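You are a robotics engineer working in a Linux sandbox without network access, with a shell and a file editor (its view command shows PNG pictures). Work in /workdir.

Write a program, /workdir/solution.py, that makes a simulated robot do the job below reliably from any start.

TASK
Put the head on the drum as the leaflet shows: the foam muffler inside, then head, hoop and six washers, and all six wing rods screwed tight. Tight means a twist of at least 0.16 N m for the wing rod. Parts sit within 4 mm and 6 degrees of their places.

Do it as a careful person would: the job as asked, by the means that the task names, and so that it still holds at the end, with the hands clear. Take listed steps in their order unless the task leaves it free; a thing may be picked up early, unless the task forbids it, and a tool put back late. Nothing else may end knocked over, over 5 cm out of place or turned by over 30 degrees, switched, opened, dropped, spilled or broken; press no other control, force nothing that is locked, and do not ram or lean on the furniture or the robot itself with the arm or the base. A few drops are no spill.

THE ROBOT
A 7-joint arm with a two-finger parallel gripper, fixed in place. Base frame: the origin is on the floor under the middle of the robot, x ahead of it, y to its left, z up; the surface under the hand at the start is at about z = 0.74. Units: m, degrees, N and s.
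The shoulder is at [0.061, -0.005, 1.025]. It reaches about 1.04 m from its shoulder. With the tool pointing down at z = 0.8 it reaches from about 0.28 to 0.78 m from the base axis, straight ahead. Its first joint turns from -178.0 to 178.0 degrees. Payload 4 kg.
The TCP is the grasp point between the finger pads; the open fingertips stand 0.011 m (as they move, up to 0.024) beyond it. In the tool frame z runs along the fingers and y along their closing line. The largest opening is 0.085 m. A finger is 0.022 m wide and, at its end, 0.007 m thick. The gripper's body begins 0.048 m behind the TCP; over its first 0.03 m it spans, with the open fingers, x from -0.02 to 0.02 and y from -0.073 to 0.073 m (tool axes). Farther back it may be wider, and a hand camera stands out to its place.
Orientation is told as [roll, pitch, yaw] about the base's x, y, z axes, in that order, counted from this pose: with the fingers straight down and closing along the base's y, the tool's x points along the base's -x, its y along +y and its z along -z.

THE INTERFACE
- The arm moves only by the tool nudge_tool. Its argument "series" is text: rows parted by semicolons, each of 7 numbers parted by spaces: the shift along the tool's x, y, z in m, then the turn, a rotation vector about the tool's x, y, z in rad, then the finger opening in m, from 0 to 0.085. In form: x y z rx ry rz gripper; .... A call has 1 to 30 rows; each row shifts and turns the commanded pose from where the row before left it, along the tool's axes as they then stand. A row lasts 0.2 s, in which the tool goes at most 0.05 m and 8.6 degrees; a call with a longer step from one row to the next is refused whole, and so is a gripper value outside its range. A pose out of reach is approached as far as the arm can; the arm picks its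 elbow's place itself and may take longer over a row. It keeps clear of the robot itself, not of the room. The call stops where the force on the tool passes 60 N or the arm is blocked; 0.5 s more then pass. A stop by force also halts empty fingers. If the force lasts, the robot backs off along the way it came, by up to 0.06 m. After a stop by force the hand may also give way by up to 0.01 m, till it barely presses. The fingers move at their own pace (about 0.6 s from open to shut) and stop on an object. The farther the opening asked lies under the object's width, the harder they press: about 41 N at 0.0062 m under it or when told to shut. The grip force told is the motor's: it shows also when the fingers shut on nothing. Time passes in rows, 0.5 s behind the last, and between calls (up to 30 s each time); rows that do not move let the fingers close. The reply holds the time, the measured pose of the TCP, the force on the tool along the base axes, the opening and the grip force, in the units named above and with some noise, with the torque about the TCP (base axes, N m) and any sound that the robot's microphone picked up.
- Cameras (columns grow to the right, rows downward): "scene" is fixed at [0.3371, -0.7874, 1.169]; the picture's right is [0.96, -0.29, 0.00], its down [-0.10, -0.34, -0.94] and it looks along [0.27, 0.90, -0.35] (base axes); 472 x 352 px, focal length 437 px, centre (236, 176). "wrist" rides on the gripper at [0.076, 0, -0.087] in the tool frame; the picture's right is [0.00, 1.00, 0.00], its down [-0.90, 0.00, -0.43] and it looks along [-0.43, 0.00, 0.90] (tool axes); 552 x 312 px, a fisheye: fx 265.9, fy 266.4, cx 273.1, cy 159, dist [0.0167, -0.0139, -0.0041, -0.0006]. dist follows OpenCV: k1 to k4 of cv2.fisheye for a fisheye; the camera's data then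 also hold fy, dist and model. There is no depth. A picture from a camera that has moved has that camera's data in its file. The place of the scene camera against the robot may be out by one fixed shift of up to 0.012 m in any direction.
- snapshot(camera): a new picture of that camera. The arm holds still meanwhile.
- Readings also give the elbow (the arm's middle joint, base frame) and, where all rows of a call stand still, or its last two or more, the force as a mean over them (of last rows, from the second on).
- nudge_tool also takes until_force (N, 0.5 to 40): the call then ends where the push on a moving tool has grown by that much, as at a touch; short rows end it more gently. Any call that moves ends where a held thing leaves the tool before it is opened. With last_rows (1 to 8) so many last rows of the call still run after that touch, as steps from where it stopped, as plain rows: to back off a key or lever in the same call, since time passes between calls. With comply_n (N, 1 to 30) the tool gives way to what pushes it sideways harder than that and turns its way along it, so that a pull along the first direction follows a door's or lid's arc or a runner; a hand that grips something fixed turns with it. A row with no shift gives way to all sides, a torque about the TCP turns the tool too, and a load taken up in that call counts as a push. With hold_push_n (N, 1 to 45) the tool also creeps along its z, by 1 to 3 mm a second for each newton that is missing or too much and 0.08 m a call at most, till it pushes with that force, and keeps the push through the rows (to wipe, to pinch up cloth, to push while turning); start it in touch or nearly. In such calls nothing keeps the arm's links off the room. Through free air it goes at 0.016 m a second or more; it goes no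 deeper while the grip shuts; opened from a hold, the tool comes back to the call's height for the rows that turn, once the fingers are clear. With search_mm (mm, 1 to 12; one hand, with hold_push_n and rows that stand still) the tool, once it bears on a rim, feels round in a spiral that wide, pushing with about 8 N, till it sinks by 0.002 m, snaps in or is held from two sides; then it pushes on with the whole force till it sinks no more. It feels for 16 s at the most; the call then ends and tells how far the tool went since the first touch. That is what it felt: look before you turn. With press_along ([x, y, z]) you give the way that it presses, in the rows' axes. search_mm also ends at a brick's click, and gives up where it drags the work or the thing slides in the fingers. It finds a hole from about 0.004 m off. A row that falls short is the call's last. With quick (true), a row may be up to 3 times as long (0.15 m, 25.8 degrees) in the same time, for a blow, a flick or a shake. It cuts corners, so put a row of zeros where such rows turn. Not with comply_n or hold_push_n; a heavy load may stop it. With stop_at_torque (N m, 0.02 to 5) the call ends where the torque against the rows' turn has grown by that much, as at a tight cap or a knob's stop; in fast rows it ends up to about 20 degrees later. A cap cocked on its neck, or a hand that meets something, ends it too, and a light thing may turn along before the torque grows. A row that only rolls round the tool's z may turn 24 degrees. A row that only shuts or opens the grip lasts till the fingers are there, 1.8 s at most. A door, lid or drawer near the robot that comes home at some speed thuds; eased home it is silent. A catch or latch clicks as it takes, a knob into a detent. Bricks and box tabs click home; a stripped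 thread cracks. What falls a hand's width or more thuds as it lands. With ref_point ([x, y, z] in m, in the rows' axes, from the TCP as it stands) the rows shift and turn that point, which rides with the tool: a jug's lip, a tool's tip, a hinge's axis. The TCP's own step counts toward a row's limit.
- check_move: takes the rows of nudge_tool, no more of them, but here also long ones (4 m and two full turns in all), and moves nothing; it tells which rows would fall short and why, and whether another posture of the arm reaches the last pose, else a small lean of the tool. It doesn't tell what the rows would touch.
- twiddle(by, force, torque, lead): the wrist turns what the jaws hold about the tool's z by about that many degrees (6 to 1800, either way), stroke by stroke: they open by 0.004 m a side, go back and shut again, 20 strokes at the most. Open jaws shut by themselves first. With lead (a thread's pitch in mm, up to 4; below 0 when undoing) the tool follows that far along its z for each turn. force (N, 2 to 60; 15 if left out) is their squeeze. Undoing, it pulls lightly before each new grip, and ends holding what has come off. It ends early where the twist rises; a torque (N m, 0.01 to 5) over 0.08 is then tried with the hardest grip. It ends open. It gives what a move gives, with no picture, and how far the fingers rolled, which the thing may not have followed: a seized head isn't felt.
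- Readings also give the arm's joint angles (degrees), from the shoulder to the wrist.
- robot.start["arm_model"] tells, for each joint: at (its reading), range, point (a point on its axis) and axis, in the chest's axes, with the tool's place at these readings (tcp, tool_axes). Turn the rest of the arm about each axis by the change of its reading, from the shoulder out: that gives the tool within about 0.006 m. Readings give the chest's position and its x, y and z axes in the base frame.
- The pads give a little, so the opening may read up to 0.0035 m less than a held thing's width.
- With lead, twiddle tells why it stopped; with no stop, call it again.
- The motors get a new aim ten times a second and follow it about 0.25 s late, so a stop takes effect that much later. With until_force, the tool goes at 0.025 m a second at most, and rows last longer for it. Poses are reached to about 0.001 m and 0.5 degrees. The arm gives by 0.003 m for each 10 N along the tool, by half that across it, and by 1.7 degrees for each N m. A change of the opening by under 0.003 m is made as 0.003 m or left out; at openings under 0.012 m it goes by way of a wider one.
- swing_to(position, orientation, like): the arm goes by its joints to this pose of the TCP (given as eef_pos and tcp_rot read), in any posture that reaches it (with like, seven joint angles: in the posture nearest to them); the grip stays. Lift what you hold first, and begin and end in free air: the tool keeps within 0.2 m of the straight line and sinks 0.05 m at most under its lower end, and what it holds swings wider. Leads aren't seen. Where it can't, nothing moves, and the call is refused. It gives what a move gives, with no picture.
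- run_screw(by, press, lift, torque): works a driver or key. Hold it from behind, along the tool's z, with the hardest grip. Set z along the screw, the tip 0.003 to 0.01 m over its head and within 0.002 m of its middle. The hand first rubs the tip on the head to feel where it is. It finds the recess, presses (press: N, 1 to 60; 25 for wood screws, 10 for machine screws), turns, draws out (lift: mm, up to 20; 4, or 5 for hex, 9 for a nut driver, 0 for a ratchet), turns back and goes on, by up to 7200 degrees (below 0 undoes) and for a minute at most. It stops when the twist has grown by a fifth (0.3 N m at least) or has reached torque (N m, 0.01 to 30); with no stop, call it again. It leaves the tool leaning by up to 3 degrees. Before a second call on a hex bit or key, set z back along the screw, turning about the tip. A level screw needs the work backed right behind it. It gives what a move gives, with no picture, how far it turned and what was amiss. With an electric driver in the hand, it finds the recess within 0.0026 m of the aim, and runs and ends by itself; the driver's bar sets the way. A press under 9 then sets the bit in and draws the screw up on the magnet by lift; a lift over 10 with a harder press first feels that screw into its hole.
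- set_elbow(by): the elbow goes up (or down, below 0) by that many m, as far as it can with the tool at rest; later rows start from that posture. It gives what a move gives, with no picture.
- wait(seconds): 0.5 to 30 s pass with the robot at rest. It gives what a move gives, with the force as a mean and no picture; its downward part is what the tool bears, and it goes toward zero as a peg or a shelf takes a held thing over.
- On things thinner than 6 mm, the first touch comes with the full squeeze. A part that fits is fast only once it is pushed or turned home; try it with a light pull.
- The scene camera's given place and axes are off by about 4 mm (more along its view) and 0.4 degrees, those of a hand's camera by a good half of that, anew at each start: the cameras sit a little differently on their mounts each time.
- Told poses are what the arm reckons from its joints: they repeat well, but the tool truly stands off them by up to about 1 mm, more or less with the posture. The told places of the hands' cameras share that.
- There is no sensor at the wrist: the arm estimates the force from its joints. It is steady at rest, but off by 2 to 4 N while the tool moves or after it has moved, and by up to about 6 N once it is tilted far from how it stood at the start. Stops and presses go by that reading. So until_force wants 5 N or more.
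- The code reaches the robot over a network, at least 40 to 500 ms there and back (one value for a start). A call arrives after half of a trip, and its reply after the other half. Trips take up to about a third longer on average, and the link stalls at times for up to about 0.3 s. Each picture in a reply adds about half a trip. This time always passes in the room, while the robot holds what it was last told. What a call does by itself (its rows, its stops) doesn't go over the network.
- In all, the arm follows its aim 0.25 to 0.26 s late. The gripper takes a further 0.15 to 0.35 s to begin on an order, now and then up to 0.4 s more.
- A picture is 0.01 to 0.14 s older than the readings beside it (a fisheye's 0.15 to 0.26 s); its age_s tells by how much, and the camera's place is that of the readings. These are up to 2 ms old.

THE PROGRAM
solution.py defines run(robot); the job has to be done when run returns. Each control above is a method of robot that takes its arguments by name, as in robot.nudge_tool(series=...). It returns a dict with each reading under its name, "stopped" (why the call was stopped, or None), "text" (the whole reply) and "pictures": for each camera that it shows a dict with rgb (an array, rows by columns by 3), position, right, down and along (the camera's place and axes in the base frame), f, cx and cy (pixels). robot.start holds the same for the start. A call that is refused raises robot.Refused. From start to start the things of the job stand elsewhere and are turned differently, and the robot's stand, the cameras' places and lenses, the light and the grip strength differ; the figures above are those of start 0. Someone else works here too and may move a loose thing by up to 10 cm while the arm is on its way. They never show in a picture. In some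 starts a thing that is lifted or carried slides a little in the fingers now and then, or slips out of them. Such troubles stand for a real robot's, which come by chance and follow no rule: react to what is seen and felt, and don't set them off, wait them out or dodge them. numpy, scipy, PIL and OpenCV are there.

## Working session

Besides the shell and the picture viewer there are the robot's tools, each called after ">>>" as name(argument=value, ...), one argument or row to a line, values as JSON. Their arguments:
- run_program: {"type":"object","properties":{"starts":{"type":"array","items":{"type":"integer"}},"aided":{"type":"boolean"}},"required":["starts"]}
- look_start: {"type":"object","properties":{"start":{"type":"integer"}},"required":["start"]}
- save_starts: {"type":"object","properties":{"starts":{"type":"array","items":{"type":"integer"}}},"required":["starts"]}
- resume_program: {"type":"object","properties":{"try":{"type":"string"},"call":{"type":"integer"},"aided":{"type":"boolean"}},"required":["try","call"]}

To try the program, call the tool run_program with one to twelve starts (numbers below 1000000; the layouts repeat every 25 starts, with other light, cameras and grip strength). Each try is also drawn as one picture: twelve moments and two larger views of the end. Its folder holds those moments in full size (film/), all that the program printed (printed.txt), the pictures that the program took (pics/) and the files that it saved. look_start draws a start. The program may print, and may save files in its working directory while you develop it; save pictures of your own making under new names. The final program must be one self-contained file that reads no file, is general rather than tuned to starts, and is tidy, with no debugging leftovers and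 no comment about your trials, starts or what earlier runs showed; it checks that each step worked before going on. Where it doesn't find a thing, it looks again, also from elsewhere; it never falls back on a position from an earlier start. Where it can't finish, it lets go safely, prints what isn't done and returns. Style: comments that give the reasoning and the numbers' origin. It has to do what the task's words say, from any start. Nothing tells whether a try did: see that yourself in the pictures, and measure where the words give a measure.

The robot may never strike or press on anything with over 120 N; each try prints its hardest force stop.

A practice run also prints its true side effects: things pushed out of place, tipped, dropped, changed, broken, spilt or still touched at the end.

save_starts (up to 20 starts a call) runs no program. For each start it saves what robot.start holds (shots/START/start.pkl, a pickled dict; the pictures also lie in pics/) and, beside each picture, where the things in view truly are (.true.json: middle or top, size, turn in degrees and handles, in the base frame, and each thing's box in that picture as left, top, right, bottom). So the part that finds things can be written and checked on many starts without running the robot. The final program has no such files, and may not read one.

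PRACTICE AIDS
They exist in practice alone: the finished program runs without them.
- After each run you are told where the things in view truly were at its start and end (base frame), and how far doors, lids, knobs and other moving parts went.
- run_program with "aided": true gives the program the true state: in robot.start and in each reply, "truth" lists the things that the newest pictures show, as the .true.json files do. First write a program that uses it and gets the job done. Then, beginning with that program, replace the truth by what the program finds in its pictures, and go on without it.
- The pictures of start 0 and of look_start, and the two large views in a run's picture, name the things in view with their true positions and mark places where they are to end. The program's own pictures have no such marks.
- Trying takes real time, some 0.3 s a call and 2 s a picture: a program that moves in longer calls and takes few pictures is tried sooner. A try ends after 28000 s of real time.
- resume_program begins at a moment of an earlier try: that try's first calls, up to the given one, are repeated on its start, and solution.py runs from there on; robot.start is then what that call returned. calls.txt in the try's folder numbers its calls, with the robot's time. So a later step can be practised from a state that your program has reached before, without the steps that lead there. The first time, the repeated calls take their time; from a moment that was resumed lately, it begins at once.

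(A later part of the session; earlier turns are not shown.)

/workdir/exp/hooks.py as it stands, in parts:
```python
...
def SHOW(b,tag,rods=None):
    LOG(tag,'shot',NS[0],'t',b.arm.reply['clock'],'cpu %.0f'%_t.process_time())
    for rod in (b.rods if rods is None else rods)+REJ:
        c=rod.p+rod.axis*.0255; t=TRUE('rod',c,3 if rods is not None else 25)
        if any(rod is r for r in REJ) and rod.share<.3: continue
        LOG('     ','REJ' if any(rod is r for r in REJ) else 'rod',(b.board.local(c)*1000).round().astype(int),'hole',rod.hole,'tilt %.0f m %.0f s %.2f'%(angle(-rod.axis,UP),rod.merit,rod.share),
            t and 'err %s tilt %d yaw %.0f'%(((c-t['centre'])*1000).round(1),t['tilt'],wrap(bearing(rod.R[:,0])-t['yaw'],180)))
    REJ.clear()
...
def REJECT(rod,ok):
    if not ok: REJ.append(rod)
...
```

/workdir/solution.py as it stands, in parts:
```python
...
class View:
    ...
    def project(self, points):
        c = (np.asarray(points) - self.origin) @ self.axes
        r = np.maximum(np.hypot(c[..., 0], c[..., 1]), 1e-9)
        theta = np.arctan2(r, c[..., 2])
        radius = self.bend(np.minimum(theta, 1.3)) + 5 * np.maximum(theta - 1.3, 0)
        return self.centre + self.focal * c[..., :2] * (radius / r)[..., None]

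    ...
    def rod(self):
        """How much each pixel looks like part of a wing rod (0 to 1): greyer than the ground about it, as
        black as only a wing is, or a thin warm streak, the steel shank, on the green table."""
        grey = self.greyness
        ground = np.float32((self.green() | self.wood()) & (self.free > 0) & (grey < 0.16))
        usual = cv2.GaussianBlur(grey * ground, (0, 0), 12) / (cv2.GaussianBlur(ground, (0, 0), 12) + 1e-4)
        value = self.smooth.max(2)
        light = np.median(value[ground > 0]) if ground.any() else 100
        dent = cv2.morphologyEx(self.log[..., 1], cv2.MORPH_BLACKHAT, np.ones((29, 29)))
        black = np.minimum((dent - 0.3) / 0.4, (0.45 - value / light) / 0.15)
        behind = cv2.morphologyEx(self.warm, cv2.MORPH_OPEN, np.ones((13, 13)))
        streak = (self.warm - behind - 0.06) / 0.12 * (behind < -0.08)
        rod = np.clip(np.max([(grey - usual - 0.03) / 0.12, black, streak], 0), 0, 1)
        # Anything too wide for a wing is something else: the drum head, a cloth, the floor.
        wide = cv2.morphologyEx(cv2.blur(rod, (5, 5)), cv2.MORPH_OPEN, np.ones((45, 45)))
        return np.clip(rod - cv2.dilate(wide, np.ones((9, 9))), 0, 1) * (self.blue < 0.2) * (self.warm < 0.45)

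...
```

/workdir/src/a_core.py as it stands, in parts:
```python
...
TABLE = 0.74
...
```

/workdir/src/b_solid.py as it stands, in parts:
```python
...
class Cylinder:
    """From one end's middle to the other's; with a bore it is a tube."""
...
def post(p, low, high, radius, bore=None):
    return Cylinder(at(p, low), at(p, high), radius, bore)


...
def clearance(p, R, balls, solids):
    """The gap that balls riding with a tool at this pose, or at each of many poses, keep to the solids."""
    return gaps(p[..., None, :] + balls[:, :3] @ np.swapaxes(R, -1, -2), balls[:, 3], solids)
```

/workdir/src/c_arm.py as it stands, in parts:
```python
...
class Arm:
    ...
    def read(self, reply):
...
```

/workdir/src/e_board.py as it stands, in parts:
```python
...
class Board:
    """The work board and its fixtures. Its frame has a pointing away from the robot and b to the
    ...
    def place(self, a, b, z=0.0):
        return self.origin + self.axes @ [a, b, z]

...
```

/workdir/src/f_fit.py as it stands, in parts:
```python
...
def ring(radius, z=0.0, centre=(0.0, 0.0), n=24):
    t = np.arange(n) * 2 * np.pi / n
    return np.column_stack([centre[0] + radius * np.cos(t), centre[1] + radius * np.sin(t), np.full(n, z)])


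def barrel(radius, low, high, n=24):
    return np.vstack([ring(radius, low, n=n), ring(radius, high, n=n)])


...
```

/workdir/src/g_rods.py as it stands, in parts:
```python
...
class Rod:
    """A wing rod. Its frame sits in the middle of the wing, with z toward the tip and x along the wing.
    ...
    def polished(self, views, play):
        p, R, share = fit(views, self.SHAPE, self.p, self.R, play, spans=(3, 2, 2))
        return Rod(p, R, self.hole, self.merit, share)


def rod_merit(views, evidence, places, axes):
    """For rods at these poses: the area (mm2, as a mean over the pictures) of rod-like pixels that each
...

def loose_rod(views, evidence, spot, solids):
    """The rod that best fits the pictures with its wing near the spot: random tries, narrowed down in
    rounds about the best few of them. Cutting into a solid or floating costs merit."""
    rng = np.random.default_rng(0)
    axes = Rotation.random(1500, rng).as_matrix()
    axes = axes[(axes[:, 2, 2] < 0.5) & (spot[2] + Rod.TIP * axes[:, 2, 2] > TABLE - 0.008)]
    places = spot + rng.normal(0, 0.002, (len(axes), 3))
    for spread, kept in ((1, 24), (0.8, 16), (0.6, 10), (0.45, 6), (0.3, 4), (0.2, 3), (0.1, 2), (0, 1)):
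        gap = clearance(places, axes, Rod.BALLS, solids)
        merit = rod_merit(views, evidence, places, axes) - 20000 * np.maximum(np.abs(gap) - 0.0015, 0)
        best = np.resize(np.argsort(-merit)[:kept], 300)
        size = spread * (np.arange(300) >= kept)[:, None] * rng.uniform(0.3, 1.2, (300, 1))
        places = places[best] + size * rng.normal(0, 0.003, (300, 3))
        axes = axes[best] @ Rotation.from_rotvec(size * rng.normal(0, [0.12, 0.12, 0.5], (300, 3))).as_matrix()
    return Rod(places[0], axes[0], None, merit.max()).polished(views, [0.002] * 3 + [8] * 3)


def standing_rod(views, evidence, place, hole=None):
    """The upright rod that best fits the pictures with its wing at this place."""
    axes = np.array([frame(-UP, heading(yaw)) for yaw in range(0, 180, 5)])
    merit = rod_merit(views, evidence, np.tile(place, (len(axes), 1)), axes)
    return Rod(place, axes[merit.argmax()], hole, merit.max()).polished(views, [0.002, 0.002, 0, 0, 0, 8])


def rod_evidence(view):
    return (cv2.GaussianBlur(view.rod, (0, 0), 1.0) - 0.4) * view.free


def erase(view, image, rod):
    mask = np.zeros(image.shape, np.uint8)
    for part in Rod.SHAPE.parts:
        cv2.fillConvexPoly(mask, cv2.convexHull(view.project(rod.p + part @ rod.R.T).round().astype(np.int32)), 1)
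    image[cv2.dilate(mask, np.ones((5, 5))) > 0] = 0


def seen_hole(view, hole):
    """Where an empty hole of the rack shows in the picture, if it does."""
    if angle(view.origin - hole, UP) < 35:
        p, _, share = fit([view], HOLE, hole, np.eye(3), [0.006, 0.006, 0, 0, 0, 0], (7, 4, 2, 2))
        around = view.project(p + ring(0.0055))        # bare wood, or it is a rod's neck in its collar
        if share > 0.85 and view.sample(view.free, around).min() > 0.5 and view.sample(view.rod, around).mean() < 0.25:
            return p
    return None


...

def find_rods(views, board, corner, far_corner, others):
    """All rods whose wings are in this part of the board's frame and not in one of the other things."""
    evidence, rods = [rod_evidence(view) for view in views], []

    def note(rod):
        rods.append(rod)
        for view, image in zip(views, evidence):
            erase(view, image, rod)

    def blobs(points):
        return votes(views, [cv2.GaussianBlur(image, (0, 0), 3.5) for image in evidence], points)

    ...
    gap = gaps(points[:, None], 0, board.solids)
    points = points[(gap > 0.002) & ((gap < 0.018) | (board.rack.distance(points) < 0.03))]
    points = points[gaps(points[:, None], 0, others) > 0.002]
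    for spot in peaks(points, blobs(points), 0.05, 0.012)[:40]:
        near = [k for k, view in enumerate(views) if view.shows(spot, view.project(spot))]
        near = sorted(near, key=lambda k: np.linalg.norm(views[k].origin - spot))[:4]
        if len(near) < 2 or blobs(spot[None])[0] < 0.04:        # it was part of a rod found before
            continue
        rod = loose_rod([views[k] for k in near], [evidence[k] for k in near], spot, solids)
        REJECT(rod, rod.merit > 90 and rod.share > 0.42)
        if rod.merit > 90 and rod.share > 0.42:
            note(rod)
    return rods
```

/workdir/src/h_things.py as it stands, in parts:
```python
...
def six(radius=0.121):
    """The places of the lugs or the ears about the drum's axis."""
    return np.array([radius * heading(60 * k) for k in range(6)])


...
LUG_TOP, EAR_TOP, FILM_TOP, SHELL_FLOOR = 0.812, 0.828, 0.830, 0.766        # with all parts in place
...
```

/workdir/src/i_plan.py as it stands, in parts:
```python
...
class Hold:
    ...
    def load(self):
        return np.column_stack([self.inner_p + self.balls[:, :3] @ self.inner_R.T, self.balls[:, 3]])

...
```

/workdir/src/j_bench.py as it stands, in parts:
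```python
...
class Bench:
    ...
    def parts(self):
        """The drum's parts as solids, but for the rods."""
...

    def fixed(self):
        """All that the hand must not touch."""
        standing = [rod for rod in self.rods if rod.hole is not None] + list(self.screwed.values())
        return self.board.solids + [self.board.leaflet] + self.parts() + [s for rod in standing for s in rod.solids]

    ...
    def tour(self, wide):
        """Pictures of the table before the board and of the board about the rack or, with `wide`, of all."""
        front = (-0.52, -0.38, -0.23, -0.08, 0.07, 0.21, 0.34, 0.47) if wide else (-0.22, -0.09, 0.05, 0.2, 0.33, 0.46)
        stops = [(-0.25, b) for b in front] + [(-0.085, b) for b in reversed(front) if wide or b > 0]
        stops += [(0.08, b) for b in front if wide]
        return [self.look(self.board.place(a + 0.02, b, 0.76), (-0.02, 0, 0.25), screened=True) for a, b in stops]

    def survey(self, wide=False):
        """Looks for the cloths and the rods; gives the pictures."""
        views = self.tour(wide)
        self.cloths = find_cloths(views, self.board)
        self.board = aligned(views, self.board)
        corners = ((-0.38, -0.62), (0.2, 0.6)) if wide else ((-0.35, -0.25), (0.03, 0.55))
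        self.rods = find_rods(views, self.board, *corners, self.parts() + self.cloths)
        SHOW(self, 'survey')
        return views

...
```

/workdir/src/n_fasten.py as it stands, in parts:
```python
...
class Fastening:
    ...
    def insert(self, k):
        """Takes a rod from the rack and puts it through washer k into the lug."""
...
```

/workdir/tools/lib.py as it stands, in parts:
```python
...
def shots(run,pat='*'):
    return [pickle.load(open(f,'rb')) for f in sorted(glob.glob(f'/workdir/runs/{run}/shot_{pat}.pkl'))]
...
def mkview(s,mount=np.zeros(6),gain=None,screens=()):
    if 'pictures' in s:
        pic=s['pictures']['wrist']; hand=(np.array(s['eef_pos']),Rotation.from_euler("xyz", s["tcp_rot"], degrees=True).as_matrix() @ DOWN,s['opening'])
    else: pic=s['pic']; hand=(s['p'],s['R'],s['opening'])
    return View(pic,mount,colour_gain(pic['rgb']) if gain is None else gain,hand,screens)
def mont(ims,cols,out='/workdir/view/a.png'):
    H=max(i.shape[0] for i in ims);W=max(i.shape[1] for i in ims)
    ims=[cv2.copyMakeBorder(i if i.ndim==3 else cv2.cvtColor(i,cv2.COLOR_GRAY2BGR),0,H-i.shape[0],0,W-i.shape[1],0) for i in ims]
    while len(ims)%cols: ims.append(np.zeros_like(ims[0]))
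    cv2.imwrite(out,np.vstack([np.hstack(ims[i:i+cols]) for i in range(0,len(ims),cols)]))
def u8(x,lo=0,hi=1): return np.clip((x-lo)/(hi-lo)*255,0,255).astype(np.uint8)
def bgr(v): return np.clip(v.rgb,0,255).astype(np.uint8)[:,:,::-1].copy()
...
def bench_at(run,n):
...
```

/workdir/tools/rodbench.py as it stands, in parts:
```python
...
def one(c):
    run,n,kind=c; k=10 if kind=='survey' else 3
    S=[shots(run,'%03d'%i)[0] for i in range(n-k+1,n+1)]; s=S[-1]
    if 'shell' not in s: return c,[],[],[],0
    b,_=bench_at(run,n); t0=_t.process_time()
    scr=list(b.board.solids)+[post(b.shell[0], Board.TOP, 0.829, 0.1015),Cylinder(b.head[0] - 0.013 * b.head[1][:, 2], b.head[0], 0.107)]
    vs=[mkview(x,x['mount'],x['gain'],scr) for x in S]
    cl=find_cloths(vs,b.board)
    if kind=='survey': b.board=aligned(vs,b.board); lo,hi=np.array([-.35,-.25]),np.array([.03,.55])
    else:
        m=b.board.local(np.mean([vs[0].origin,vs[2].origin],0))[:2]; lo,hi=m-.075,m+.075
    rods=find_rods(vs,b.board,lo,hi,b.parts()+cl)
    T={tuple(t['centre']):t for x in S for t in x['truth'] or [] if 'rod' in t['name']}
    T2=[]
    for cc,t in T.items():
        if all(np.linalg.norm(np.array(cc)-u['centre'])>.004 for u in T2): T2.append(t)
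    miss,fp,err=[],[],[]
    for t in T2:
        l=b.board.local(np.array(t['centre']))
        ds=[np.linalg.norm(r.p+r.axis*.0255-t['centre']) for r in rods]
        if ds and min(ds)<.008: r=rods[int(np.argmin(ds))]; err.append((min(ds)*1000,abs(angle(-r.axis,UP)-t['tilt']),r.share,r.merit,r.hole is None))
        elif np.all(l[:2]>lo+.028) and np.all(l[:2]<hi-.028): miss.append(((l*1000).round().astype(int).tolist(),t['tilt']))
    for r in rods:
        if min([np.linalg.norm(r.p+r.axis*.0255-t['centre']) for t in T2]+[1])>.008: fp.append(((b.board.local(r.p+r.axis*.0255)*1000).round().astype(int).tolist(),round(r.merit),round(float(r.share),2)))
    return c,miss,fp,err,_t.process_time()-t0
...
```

View /workdir/view/a.png

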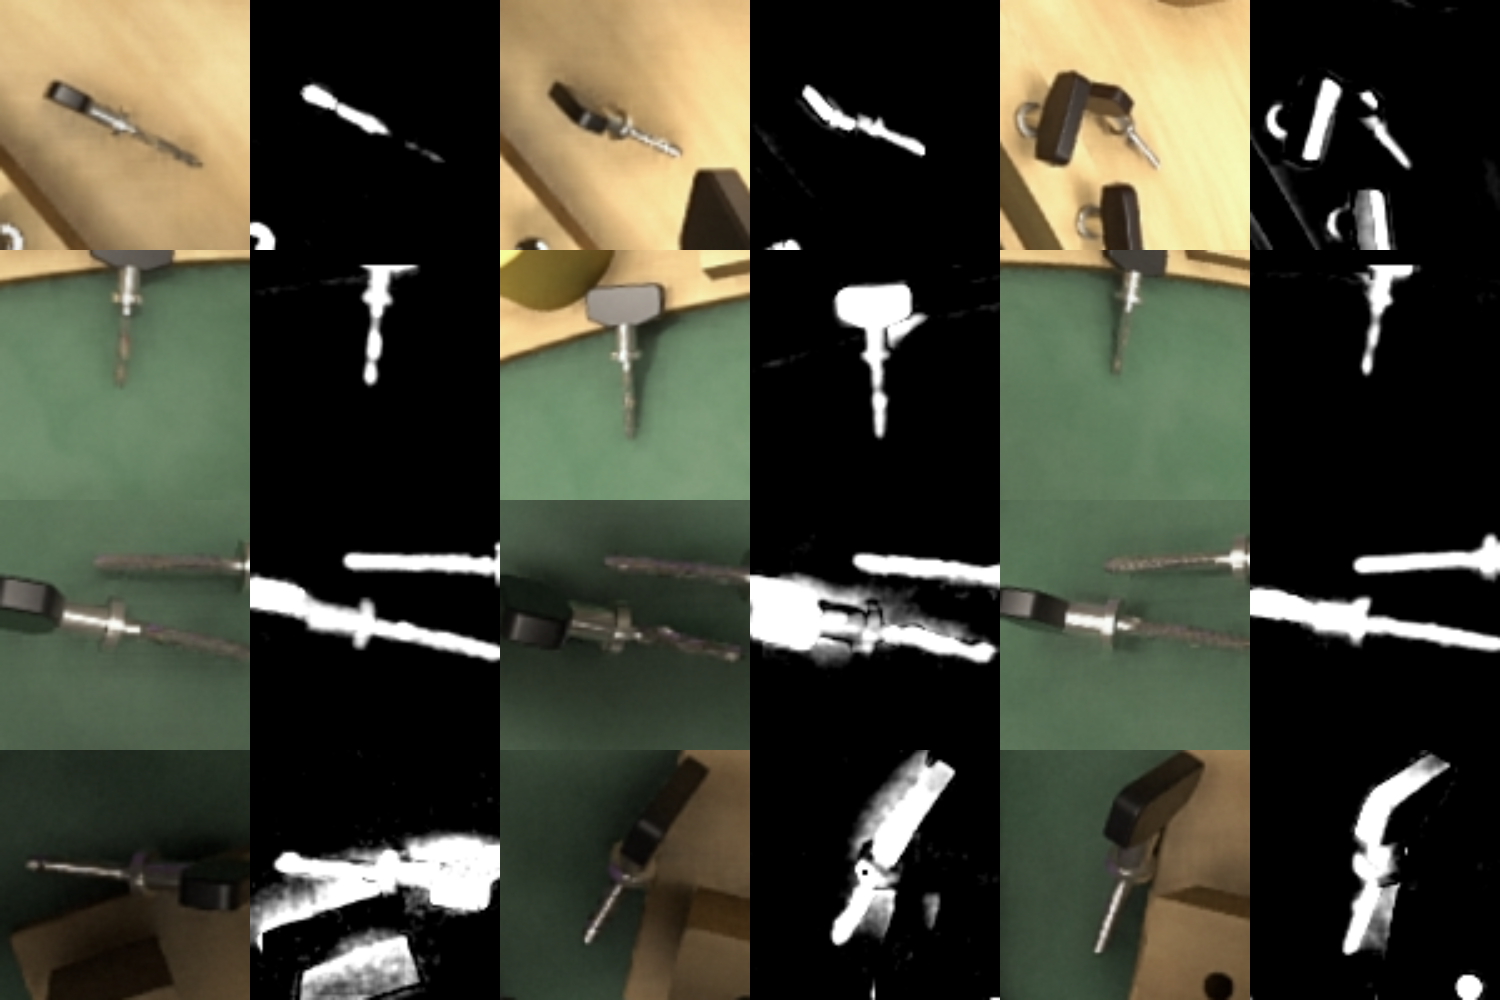

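```bash
cd /workdir; cat > tools/sub.py <<'E'
def sub(f,a,b):
    f='/workdir/'+f; s=open(f).read(); assert s.count(a)==1,(f,a,s.count(a)); open(f,'w').write(s.replace(a,b))
def cut(f,a,b,new):
    """replace from the start of a up to (not including) b"""
    f='/workdir/'+f; s=open(f).read(); assert s.count(a)==1,(f,a,s.count(a)); i=s.index(a); j=s.index(b,i) if b else len(s); open(f,'w').write(s[:i]+new+s[j:])
E
python3 - <<'E'
import sys; sys.path.insert(0,'tools')
from sub import *
sub('src/d_view.py','''        black = np.minimum((dent - 0.3) / 0.4, (0.45 - value / light) / 0.15)
''','''        black = np.maximum(np.minimum((dent - 0.3) / 0.4, (0.45 - value / light) / 0.15),
                           np.minimum((dent - 0.85) / 0.25, (0.75 - value / light) / 0.15))
''')
cut('src/g_rods.py','def erase(view','def seen_hole','''def erase(view, image, parts):
    """Blanks what the picture shows of these convex parts."""
    mask = np.zeros(image.shape, np.uint8)
    for part in parts:
        cv2.fillConvexPoly(mask, cv2.convexHull(view.project(part).round().astype(np.int32)), 1)
    image[cv2.dilate(mask, np.ones((5, 5))) > 0] = 0


''')
cut('src/g_rods.py','def find_rods(','    def blobs','''def find_rods(views, board, corner, far_corner, others, chrome, least_share):
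    """All rods whose wings are in this part of the board's frame and not in one of the other things.
    The chrome parts of the drum look like rods, and are blanked."""
    evidence, rods = [rod_evidence(view) for view in views], []
    for view, image in zip(views, evidence):
        erase(view, image, chrome)

    def note(rod):
        rods.append(rod)
        for view, image in zip(views, evidence):
            erase(view, image, [rod.p + part @ rod.R.T for part in Rod.SHAPE.parts])

''')
sub('src/g_rods.py','''        REJECT(rod, rod.merit > 90 and rod.share > 0.42)
        if rod.merit > 90 and rod.share > 0.42:''','''        REJECT(rod, rod.merit > 90 and rod.share > least_share)
        if rod.merit > 90 and rod.share > least_share:''')
sub('src/j_bench.py','''    def fixed(self):''','''    def chrome(self):
        """The hoop and the lugs, as convex parts."""
        (p, R), (centre, axes) = self.hoop, self.shell
        wall = [np.vstack([barrel(r, -0.015, 0.017, 36)[[k, (k + 1) % 36, k + 36, (k + 1) % 36 + 36]]
                           for r in (0.101, 0.11)]) for k in range(36)]
        return [p + part @ R.T for part in wall + [ear + ring(0.014, n=8) for ear in six()]] \\
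            + [centre + (lug + barrel(0.009, -0.04, 0, 8)) @ axes.T for lug in six()]

    def fixed(self):''')
sub('src/j_bench.py','self.parts() + self.cloths)\n        SHOW','self.parts() + self.cloths, self.chrome(), 0.25)\n        SHOW')
sub('src/j_bench.py','''                          self.parts() + self.cloths)
        self.rods = found''','''                          self.parts() + self.cloths, self.chrome(), 0.42)
        self.rods = found''')
sub('src/j_bench.py','if wide or b > 0]','if wide or b > -0.1]')
sub('tools/rodbench.py','b.parts()+cl)','b.parts()+cl,b.chrome(),.25 if kind=="survey" else .42)')
E
OMP_NUM_THREADS=1 python3 tools/rodbench.py survey 1 '021_*' '023_*' | cut -c1-250; OMP_NUM_THREADS=1 python3 tools/rodbench.py study 1 '021_*' '023_*' | cut -c1-250
```

```text
('021_start100', 12) MISS [([-165, 290, 772], 14)] FP [([-167, 276, 773], 114, 0.55)]
('021_start102', 95)   FP [([20, 101, 776], 155, 0.47)]
('021_start105', 12)   FP [([-52, -235, 761], 134, 0.41)]
('021_start106', 12)   FP [([-38, -222, 760], 107, 0.31), ([-3, -90, 763], 122, 0.41)]
('021_start115', 67) MISS [([-142, 358, 790], 0), ([-142, 405, 833], 4), ([-141, 405, 790], 0)] FP [([-142, 340, 811], 107, 0.32)]
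('021_start121', 12)   FP [([-45, -232, 761], 140, 0.46)]
('021_start121', 64) MISS [([-182, -124, 752], 72)] FP [([-197, -120, 750], 134, 0.28)]
('023_start100', 13) MISS [([-248, 403, 750], 75)] FP [([-243, 400, 768], 160, 0.32)]
('023_start102', 121)   FP [([-69, -17, 774], 180, 0.4)]
('023_start102', 152)   FP [([26, 105, 772], 231, 0.27)]
('023_start102', 178)   FP [([32, 104, 770], 288, 0.26)]
('023_start102', 203)   FP [([23, 103, 767], 226, 0.35)]
('023_start105', 110)   FP [([37, 103, 773], 295, 0.25)]
('023_start105', 148)   FP [([42, 104, 771], 281, 0.27)]
('023_start105', 167)   FP [([31, 102, 772], 318, 0.27)]
('023_start115', 13)   FP [([27, 103, 775], 260, 0.26)]
('023_start121', 74)   FP [([25, 104, 772], 192, 0.32)]
('023_start121', 115)   FP [([32, 103, 768], 208, 0.34)]
('023_start121', 149)   FP [([27, 106, 775], 184, 0.33)]
('023_start121', 183)   FP [([27, 104, 769], 272, 0.32)]
29 cases miss 6 fp 21 loose 90 err med/90 [[1.5, 2.1], [2.8, 6.8]] share 5%% 0.47 cpu 5.4
('021_start100', 15) MISS [([-165, 290, 772], 14)] FP [([-170, 283, 770], 259, 0.44)]
('021_start100', 32) MISS [([-248, 403, 750], 75)]  
('021_start102', 15)   FP [([-167, 363, 775], 147, 0.45)]
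('021_start105', 23) MISS [([-129, 440, 757], 60)]  
('021_start105', 36)   FP [([-185, 357, 741], 279, 0.74)]
('023_start102', 82)   FP [([-123, 266, 778], 158, 0.43)]
('023_start102', 85)   FP [([-150, 161, 797], 129, 0.47)]
('023_start105', 86) MISS [([-129, 440, 757], 60)]  
('023_start121', 226)   FP [([-127, 308, 825], 184, 0.42)]
93 cases miss 4 fp 6 loose 119 err med/90 [[1.2, 1.6], [3.1, 7.5]] share 5%% 0.44 cpu 1.8
```

```bash
cd /workdir; cat > /tmp/r.py <<'E'
import sys; sys.path.insert(0,'/workdir/tools')
from lib import *
import lib
lib.LOG=lambda *a:0
ims=[]
for run,n,K,loc in (('021_start100',15,3,(-.165,.29,.785)),('023_start121',226,3,(-.127,.308,.81)),('023_start102',82,3,(-.123,.266,.778)),('023_start105',86,3,(-.129,.44,.757))):
    S=[shots(run,'%03d'%i)[0] for i in range(n-K+1,n+1)]; b,_=bench_at(run,n)
    scr=list(b.board.solids)+[post(b.shell[0], Board.TOP, 0.829, 0.1015),Cylinder(b.head[0] - 0.013 * b.head[1][:, 2], b.head[0], 0.107)]
    vs=[mkview(x,x['mount'],x['gain'],scr) for x in S]; P=b.board.place(*loc)
    for v in vs:
        c=v.project(P); x=int(np.clip(c[0]-70,0,412)); y=int(np.clip(c[1]-70,0,172))
        ims+=[cv2.resize(i[y:y+140,x:x+140],None,fx=2,fy=2) for i in (bgr(v),u8(v.rod*v.free))]
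mont(ims,6)
E
python3 /tmp/r.py
```

```text
(no output)
```

View /workdir/view/a.png

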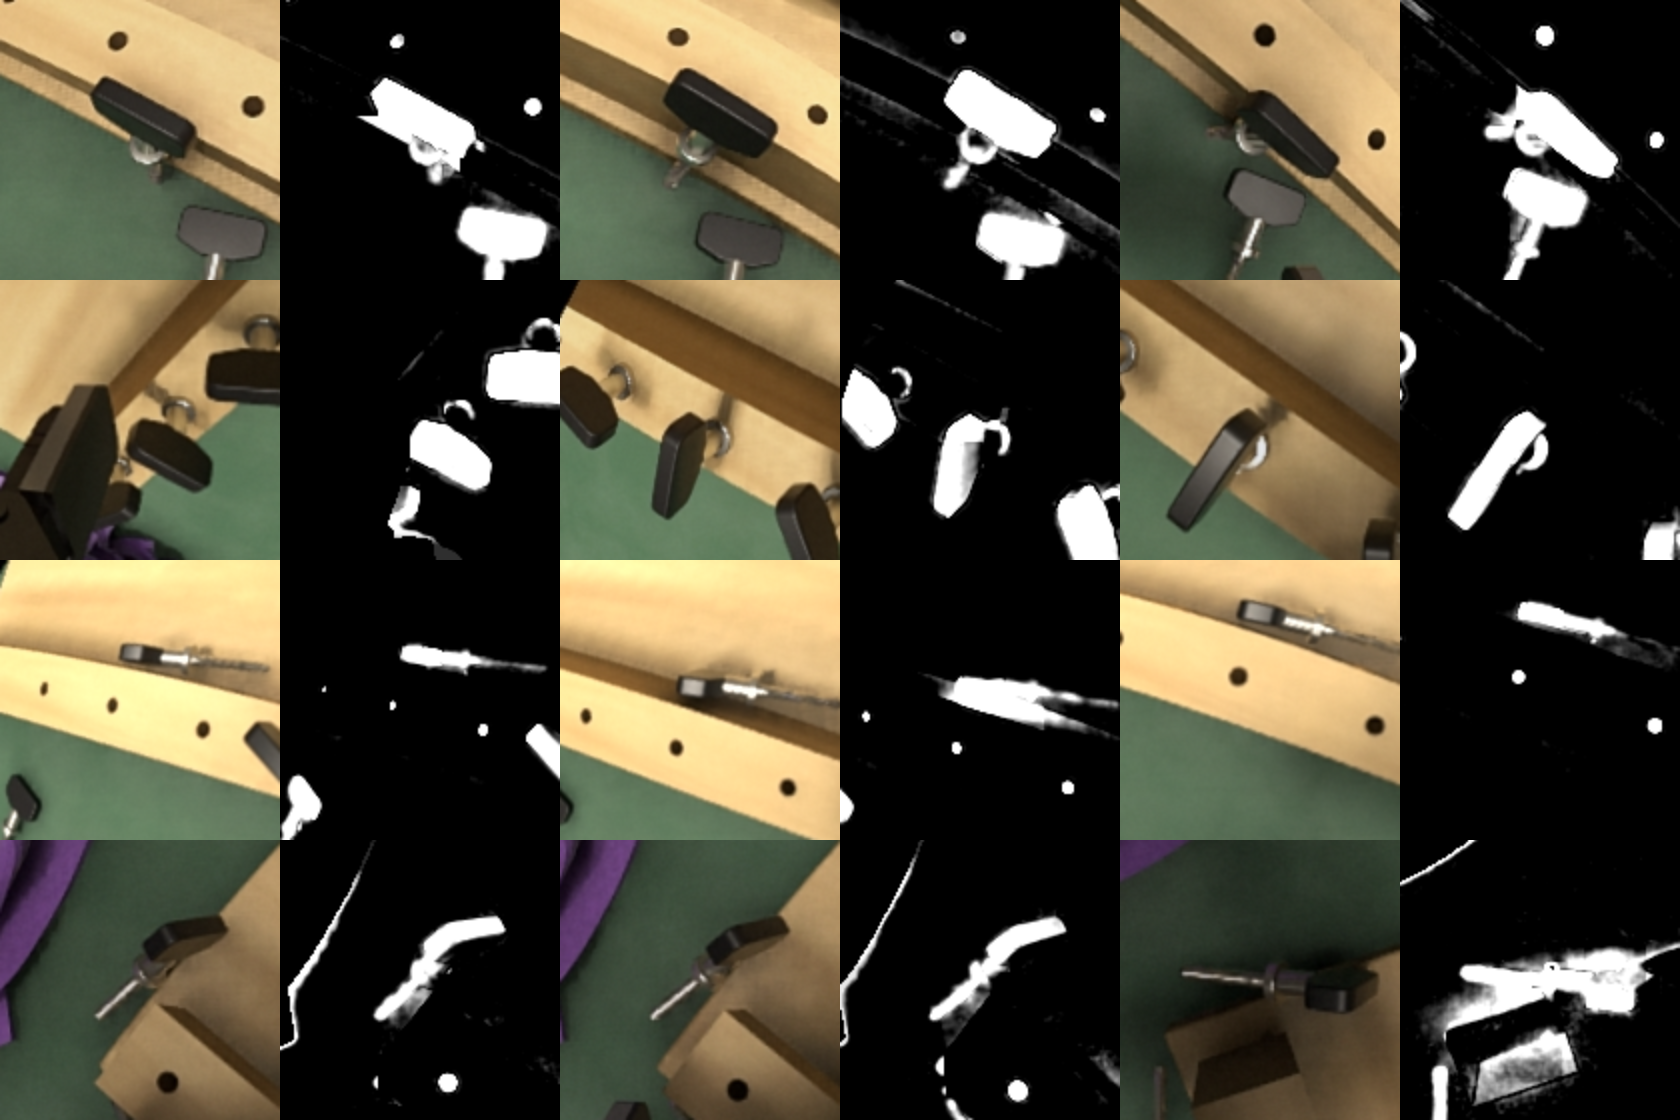

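```bash
cd /workdir; awk '/===== rod 3/,0' runs/023_start121/log.txt | grep -v "SWING\|REJ\|down floor\| shut \| lifted \|rows gave" | sed -E 's/ +/ /g; s/ q \[[^]]*\]//' | cut -c1-190 | head -32; python3 - <<'E'
import pickle,glob
for n in (313,314,315):
    s=pickle.load(open('/workdir/runs/023_start121/shot_%03d.pkl'%n,'rb'))
    print(n,[(t['name'][-5:],t['centre'],t.get('yaw'),t.get('tilt')) for t in s['truth'] if any(k in t['name'] for k in('shell','hoop','head'))])
E
tail -25 runs/023_start121/printed.txt
```

```text
===== rod 3 t 2159.4 cpu 183
 ear 3 shot 313 share 0.69 true-model [1.5 1.1] red 1 washer-ear [array([0.2, 0.2])] ('true', array([0.9, 0.8, 3. ]), 0)
next rod shot 314 t 2170.6 cpu 184
 rod [-141 217 790] hole 1 tilt 0 m 101 s 0.75 err [-0.6 -0.8 -0.5] tilt 0 yaw -1
PLAN w 0.007 lean 0 theta 0 cam 0.0 way [0. 0. 1.] inner [0. 0. 0.019] hole 3 heading 0 cpu 189
 hover share 0.84 tip moved [-0.4 0.2 -0. ]
 in hand shot 315 true-model [-1.2 -1. -3. ] tilt 1/0
 rod down [0.4 0.2 4.2] | p [0.4867 0.1406 0.8902] err [0. 0. 0.] F [-0.6 1.4 1.7] op 0.0073 24.8 t 2201.8 STOP stopped in row 13: the force on the tool changed by as much as was ask 
 stroke 0 turned 105 off [0.3 1.8 0.6] | p [0.4866 0.1422 0.8858] err [0.3 1.8 0.8] F [-1.5 1.7 -0.2] op 0.0073 25.2 t 2214.0 
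 stroke 4 turned 180 off [0.4 1.7 0.4] | p [0.4867 0.1421 0.8836] err [0.4 1.7 0.4] F [-0.1 1.4 0.3] op 0.0073 24.6 t 2252.9 
 stroke 8 turned 180 off [ 0.2 1.3 -0.3] | p [0.4865 0.1417 0.8809] err [ 0.2 1.3 -0.3] F [ 0.6 0.9 -0.7] op 0.0073 25.1 t 2290.2 
 stroke 12 turned 180 off [0.3 1. 0.2] | p [0.4866 0.1414 0.8794] err [0.3 1. 0.2] F [ 0.6 3.7 -1.4] op 0.0073 25.0 t 2327.3 
 stroke 16 turned 180 off [ 0.4 0.8 -0.5] | p [0.4867 0.1412 0.8767] err [ 0.4 0.8 -0.5] F [3.2 1.7 0.2] op 0.0073 24.6 t 2365.2 
 stroke 0 turned 0 off [ 1. -0.1 -0.1] | p [0.4873 0.1403 0.8756] err [ 1. -0.1 0.4] F [ 0.6 1.9 -0.5] op 0.0073 24.7 t 2412.2 
 stroke 4 turned 180 off [1. 0.7 0.5] | p [0.4873 0.1411 0.8742] err [1. 0.7 0.5] F [1.5 2.4 0.1] op 0.0073 24.9 t 2450.3 
 stroke 8 turned 180 off [0.6 1.2 0.1] | p [0.4869 0.1416 0.8718] err [0.6 1.2 0.1] F [-0.9 2.9 0.1] op 0.0079 24.2 t 2489.1 
 stroke 12 turned 180 off [0.4 2.1 0.4] | p [0.4867 0.1425 0.8701] err [0.4 2.1 0.4] F [ 1.7 3.2 -2.6] op 0.0079 25.3 t 2528.7 
 stroke 16 turned 180 off [-0.3 2.1 0.3] | p [0.486 0.1425 0.868 ] err [-0.3 2.1 0.3] F [-1. 1.9 -0.2] op 0.0079 24.5 t 2567.3 
MISHAP the move was stopped: stopped in row 4: the force on the tool changed by as much as was asked; the commanded pose now lies on the row's line, as far along as the tool got t 2608.4
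MISHAP the move was stopped: stopped in row 4: the force on the tool changed by as much as was asked; the commanded pose now lies on the row's line, as far along as the tool got t 2617.0
MISHAP the move was stopped: stopped in row 4: the force on the tool changed by as much as was asked; the commanded pose now lies on the row's line, as far along as the tool got t 2625.6
Traceback (most recent call last):
 File "solution.py", line 2235, in run
 for k in (3,0,2,5,1,4): step('rod %d'%k); fast.rod_in(k)
 ~~~~~~~~~~~^^^
 File "solution.py", line 2160, in rod_in
 raise Failed("a rod is not tight")
<run_path>.Failed: a rod is not tight

===== FAILED t 2629.1 cpu 190
313 [(' head', [0.609, 0.154, 0.824], -165.0, 0), (' hoop', [0.608, 0.154, 0.829], -24.0, 0), ('shell', [0.61, 0.155, 0.791], -84.0, 0)]
314 [(' head', [0.609, 0.154, 0.824], -165.0, 0), (' hoop', [0.608, 0.154, 0.829], -24.0, 0), ('shell', [0.61, 0.155, 0.791], -84.0, 0)]
315 [(' head', [0.609, 0.154, 0.824], -165.0, 0), (' hoop', [0.608, 0.154, 0.829], -24.0, 0), ('shell', [0.61, 0.155, 0.791], -84.0, 0)]
```

```bash
cd /workdir; cp -r src /tmp/src_023; python3 - <<'E'
import sys; sys.path.insert(0,'tools')
from sub import *
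# ---- rods: several searches
cut('src/g_rods.py','def loose_rod(','def standing_rod','''def loose_rod(views, evidence, spot, solids, seed):
    """The rod that best fits the pictures with its wing near the spot: random tries, narrowed down in
    rounds about the best few of them. Cutting into a solid or floating costs merit."""
    rng = np.random.default_rng(seed)
    axes = Rotation.random(1500, rng).as_matrix()
    axes = axes[(axes[:, 2, 2] < 0.5) & (spot[2] + Rod.TIP * axes[:, 2, 2] > TABLE - 0.008)]
    places = spot + rng.normal(0, 0.002 * (seed + 1), (len(axes), 3))
    for spread, kept in ((1, 24), (0.8, 16), (0.6, 10), (0.45, 6), (0.3, 4), (0.2, 3), (0.1, 2), (0, 1)):
        gap = clearance(places, axes, Rod.BALLS, solids)
        merit = rod_merit(views, evidence, places, axes) - 20000 * np.maximum(np.abs(gap) - 0.0015, 0)
        best = np.resize(np.argsort(-merit)[:kept], 300)
        size = spread * (np.arange(300) >= kept)[:, None] * rng.uniform(0.3, 1.2, (300, 1))
        places = places[best] + size * rng.normal(0, 0.003, (300, 3))
        axes = axes[best] @ Rotation.from_rotvec(size * rng.normal(0, [0.12, 0.12, 0.5], (300, 3))).as_matrix()
    return Rod(places[0], axes[0], None, merit.max()).polished(views, [0.002] * 3 + [8] * 3)


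''')
sub('src/g_rods.py','''        rod = loose_rod([views[k] for k in near], [evidence[k] for k in near], spot, solids)
''','''        tries = []
        for seed in range(5):
            tries.append(loose_rod([views[k] for k in near], [evidence[k] for k in near], spot, solids, seed))
            rod = max(tries, key=lambda rod: rod.merit + 400 * rod.share)
            if rod.share > 0.65 or rod.merit < 25 * seed:       # plainly right, or nothing there
                break
''')
sub('src/j_bench.py','''            + [centre + (lug + barrel(0.009, -0.04, 0, 8)) @ axes.T for lug in six()]''',
'''            + [centre + part @ axes.T for part in [lug + barrel(0.009, -0.04, 0, 8) for lug in six()]
               + [barrel(0.103, Board.TOP - LUG_TOP, 0.017)]]''')
sub('src/j_bench.py','"""The hoop and the lugs, as convex parts."""','"""The hoop, the lugs and the glossy shell, as convex parts."""')
E
OMP_NUM_THREADS=1 python3 tools/rodbench.py survey 1 '021_*' '023_*' | cut -c1-250; OMP_NUM_THREADS=1 python3 tools/rodbench.py study 1 '021_*' '023_*' | cut -c1-250
```

```text
('021_start105', 12)   FP [([-59, -245, 763], 135, 0.47)]
('021_start106', 12)   FP [([-42, -225, 762], 108, 0.45)]
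('021_start115', 67) MISS [([-142, 358, 790], 0), ([-142, 405, 833], 4), ([-141, 405, 790], 0)] FP [([-146, 378, 810], 118, 0.35)]
('021_start121', 12)   FP [([-52, -242, 761], 143, 0.52)]
29 cases miss 3 fp 4 loose 93 err med/90 [[1.5, 1.9], [2.5, 4.2]] share 5%% 0.52 cpu 4.7
('021_start105', 15)   FP [([-183, 353, 743], 256, 0.51)]
('021_start105', 23) MISS [([-129, 440, 757], 60)]  
('021_start105', 36)   FP [([-185, 357, 741], 279, 0.74)]
('021_start115', 38)   FP [([-268, 215, 748], 111, 0.43)]
('021_start121', 55)   FP [([-75, -289, 768], 143, 0.42)]
('023_start102', 82)   FP [([-119, 237, 791], 176, 0.48)]
('023_start102', 85)   FP [([-137, 151, 789], 158, 0.47)]
('023_start102', 88)   FP [([-122, 246, 784], 104, 0.57)]
('023_start105', 86) MISS [([-129, 440, 757], 60)]  
('023_start121', 226)   FP [([-127, 308, 825], 184, 0.42)]
93 cases miss 2 fp 8 loose 127 err med/90 [[1.2, 1.2], [2.4, 5.1]] share 5%% 0.45 cpu 3.5
```

```bash
cd /workdir; cat >> tools/rodbench.py <<'E'
    print('lowest merits',sorted([(round(x[3]),round(float(x[2]),2)) for x in E])[:14])
E
OMP_NUM_THREADS=1 python3 tools/rodbench.py study 1 '021_*' '023_*' | tail -1
```

```text
lowest merits [(115, 0.52), (150, 0.68), (209, 0.5), (210, 0.43), (211, 0.45), (211, 0.76), (214, 0.51), (214, 0.8), (216, 0.5), (219, 0.76), (220, 0.44), (221, 0.45), (223, 0.46), (223, 0.47)]
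```

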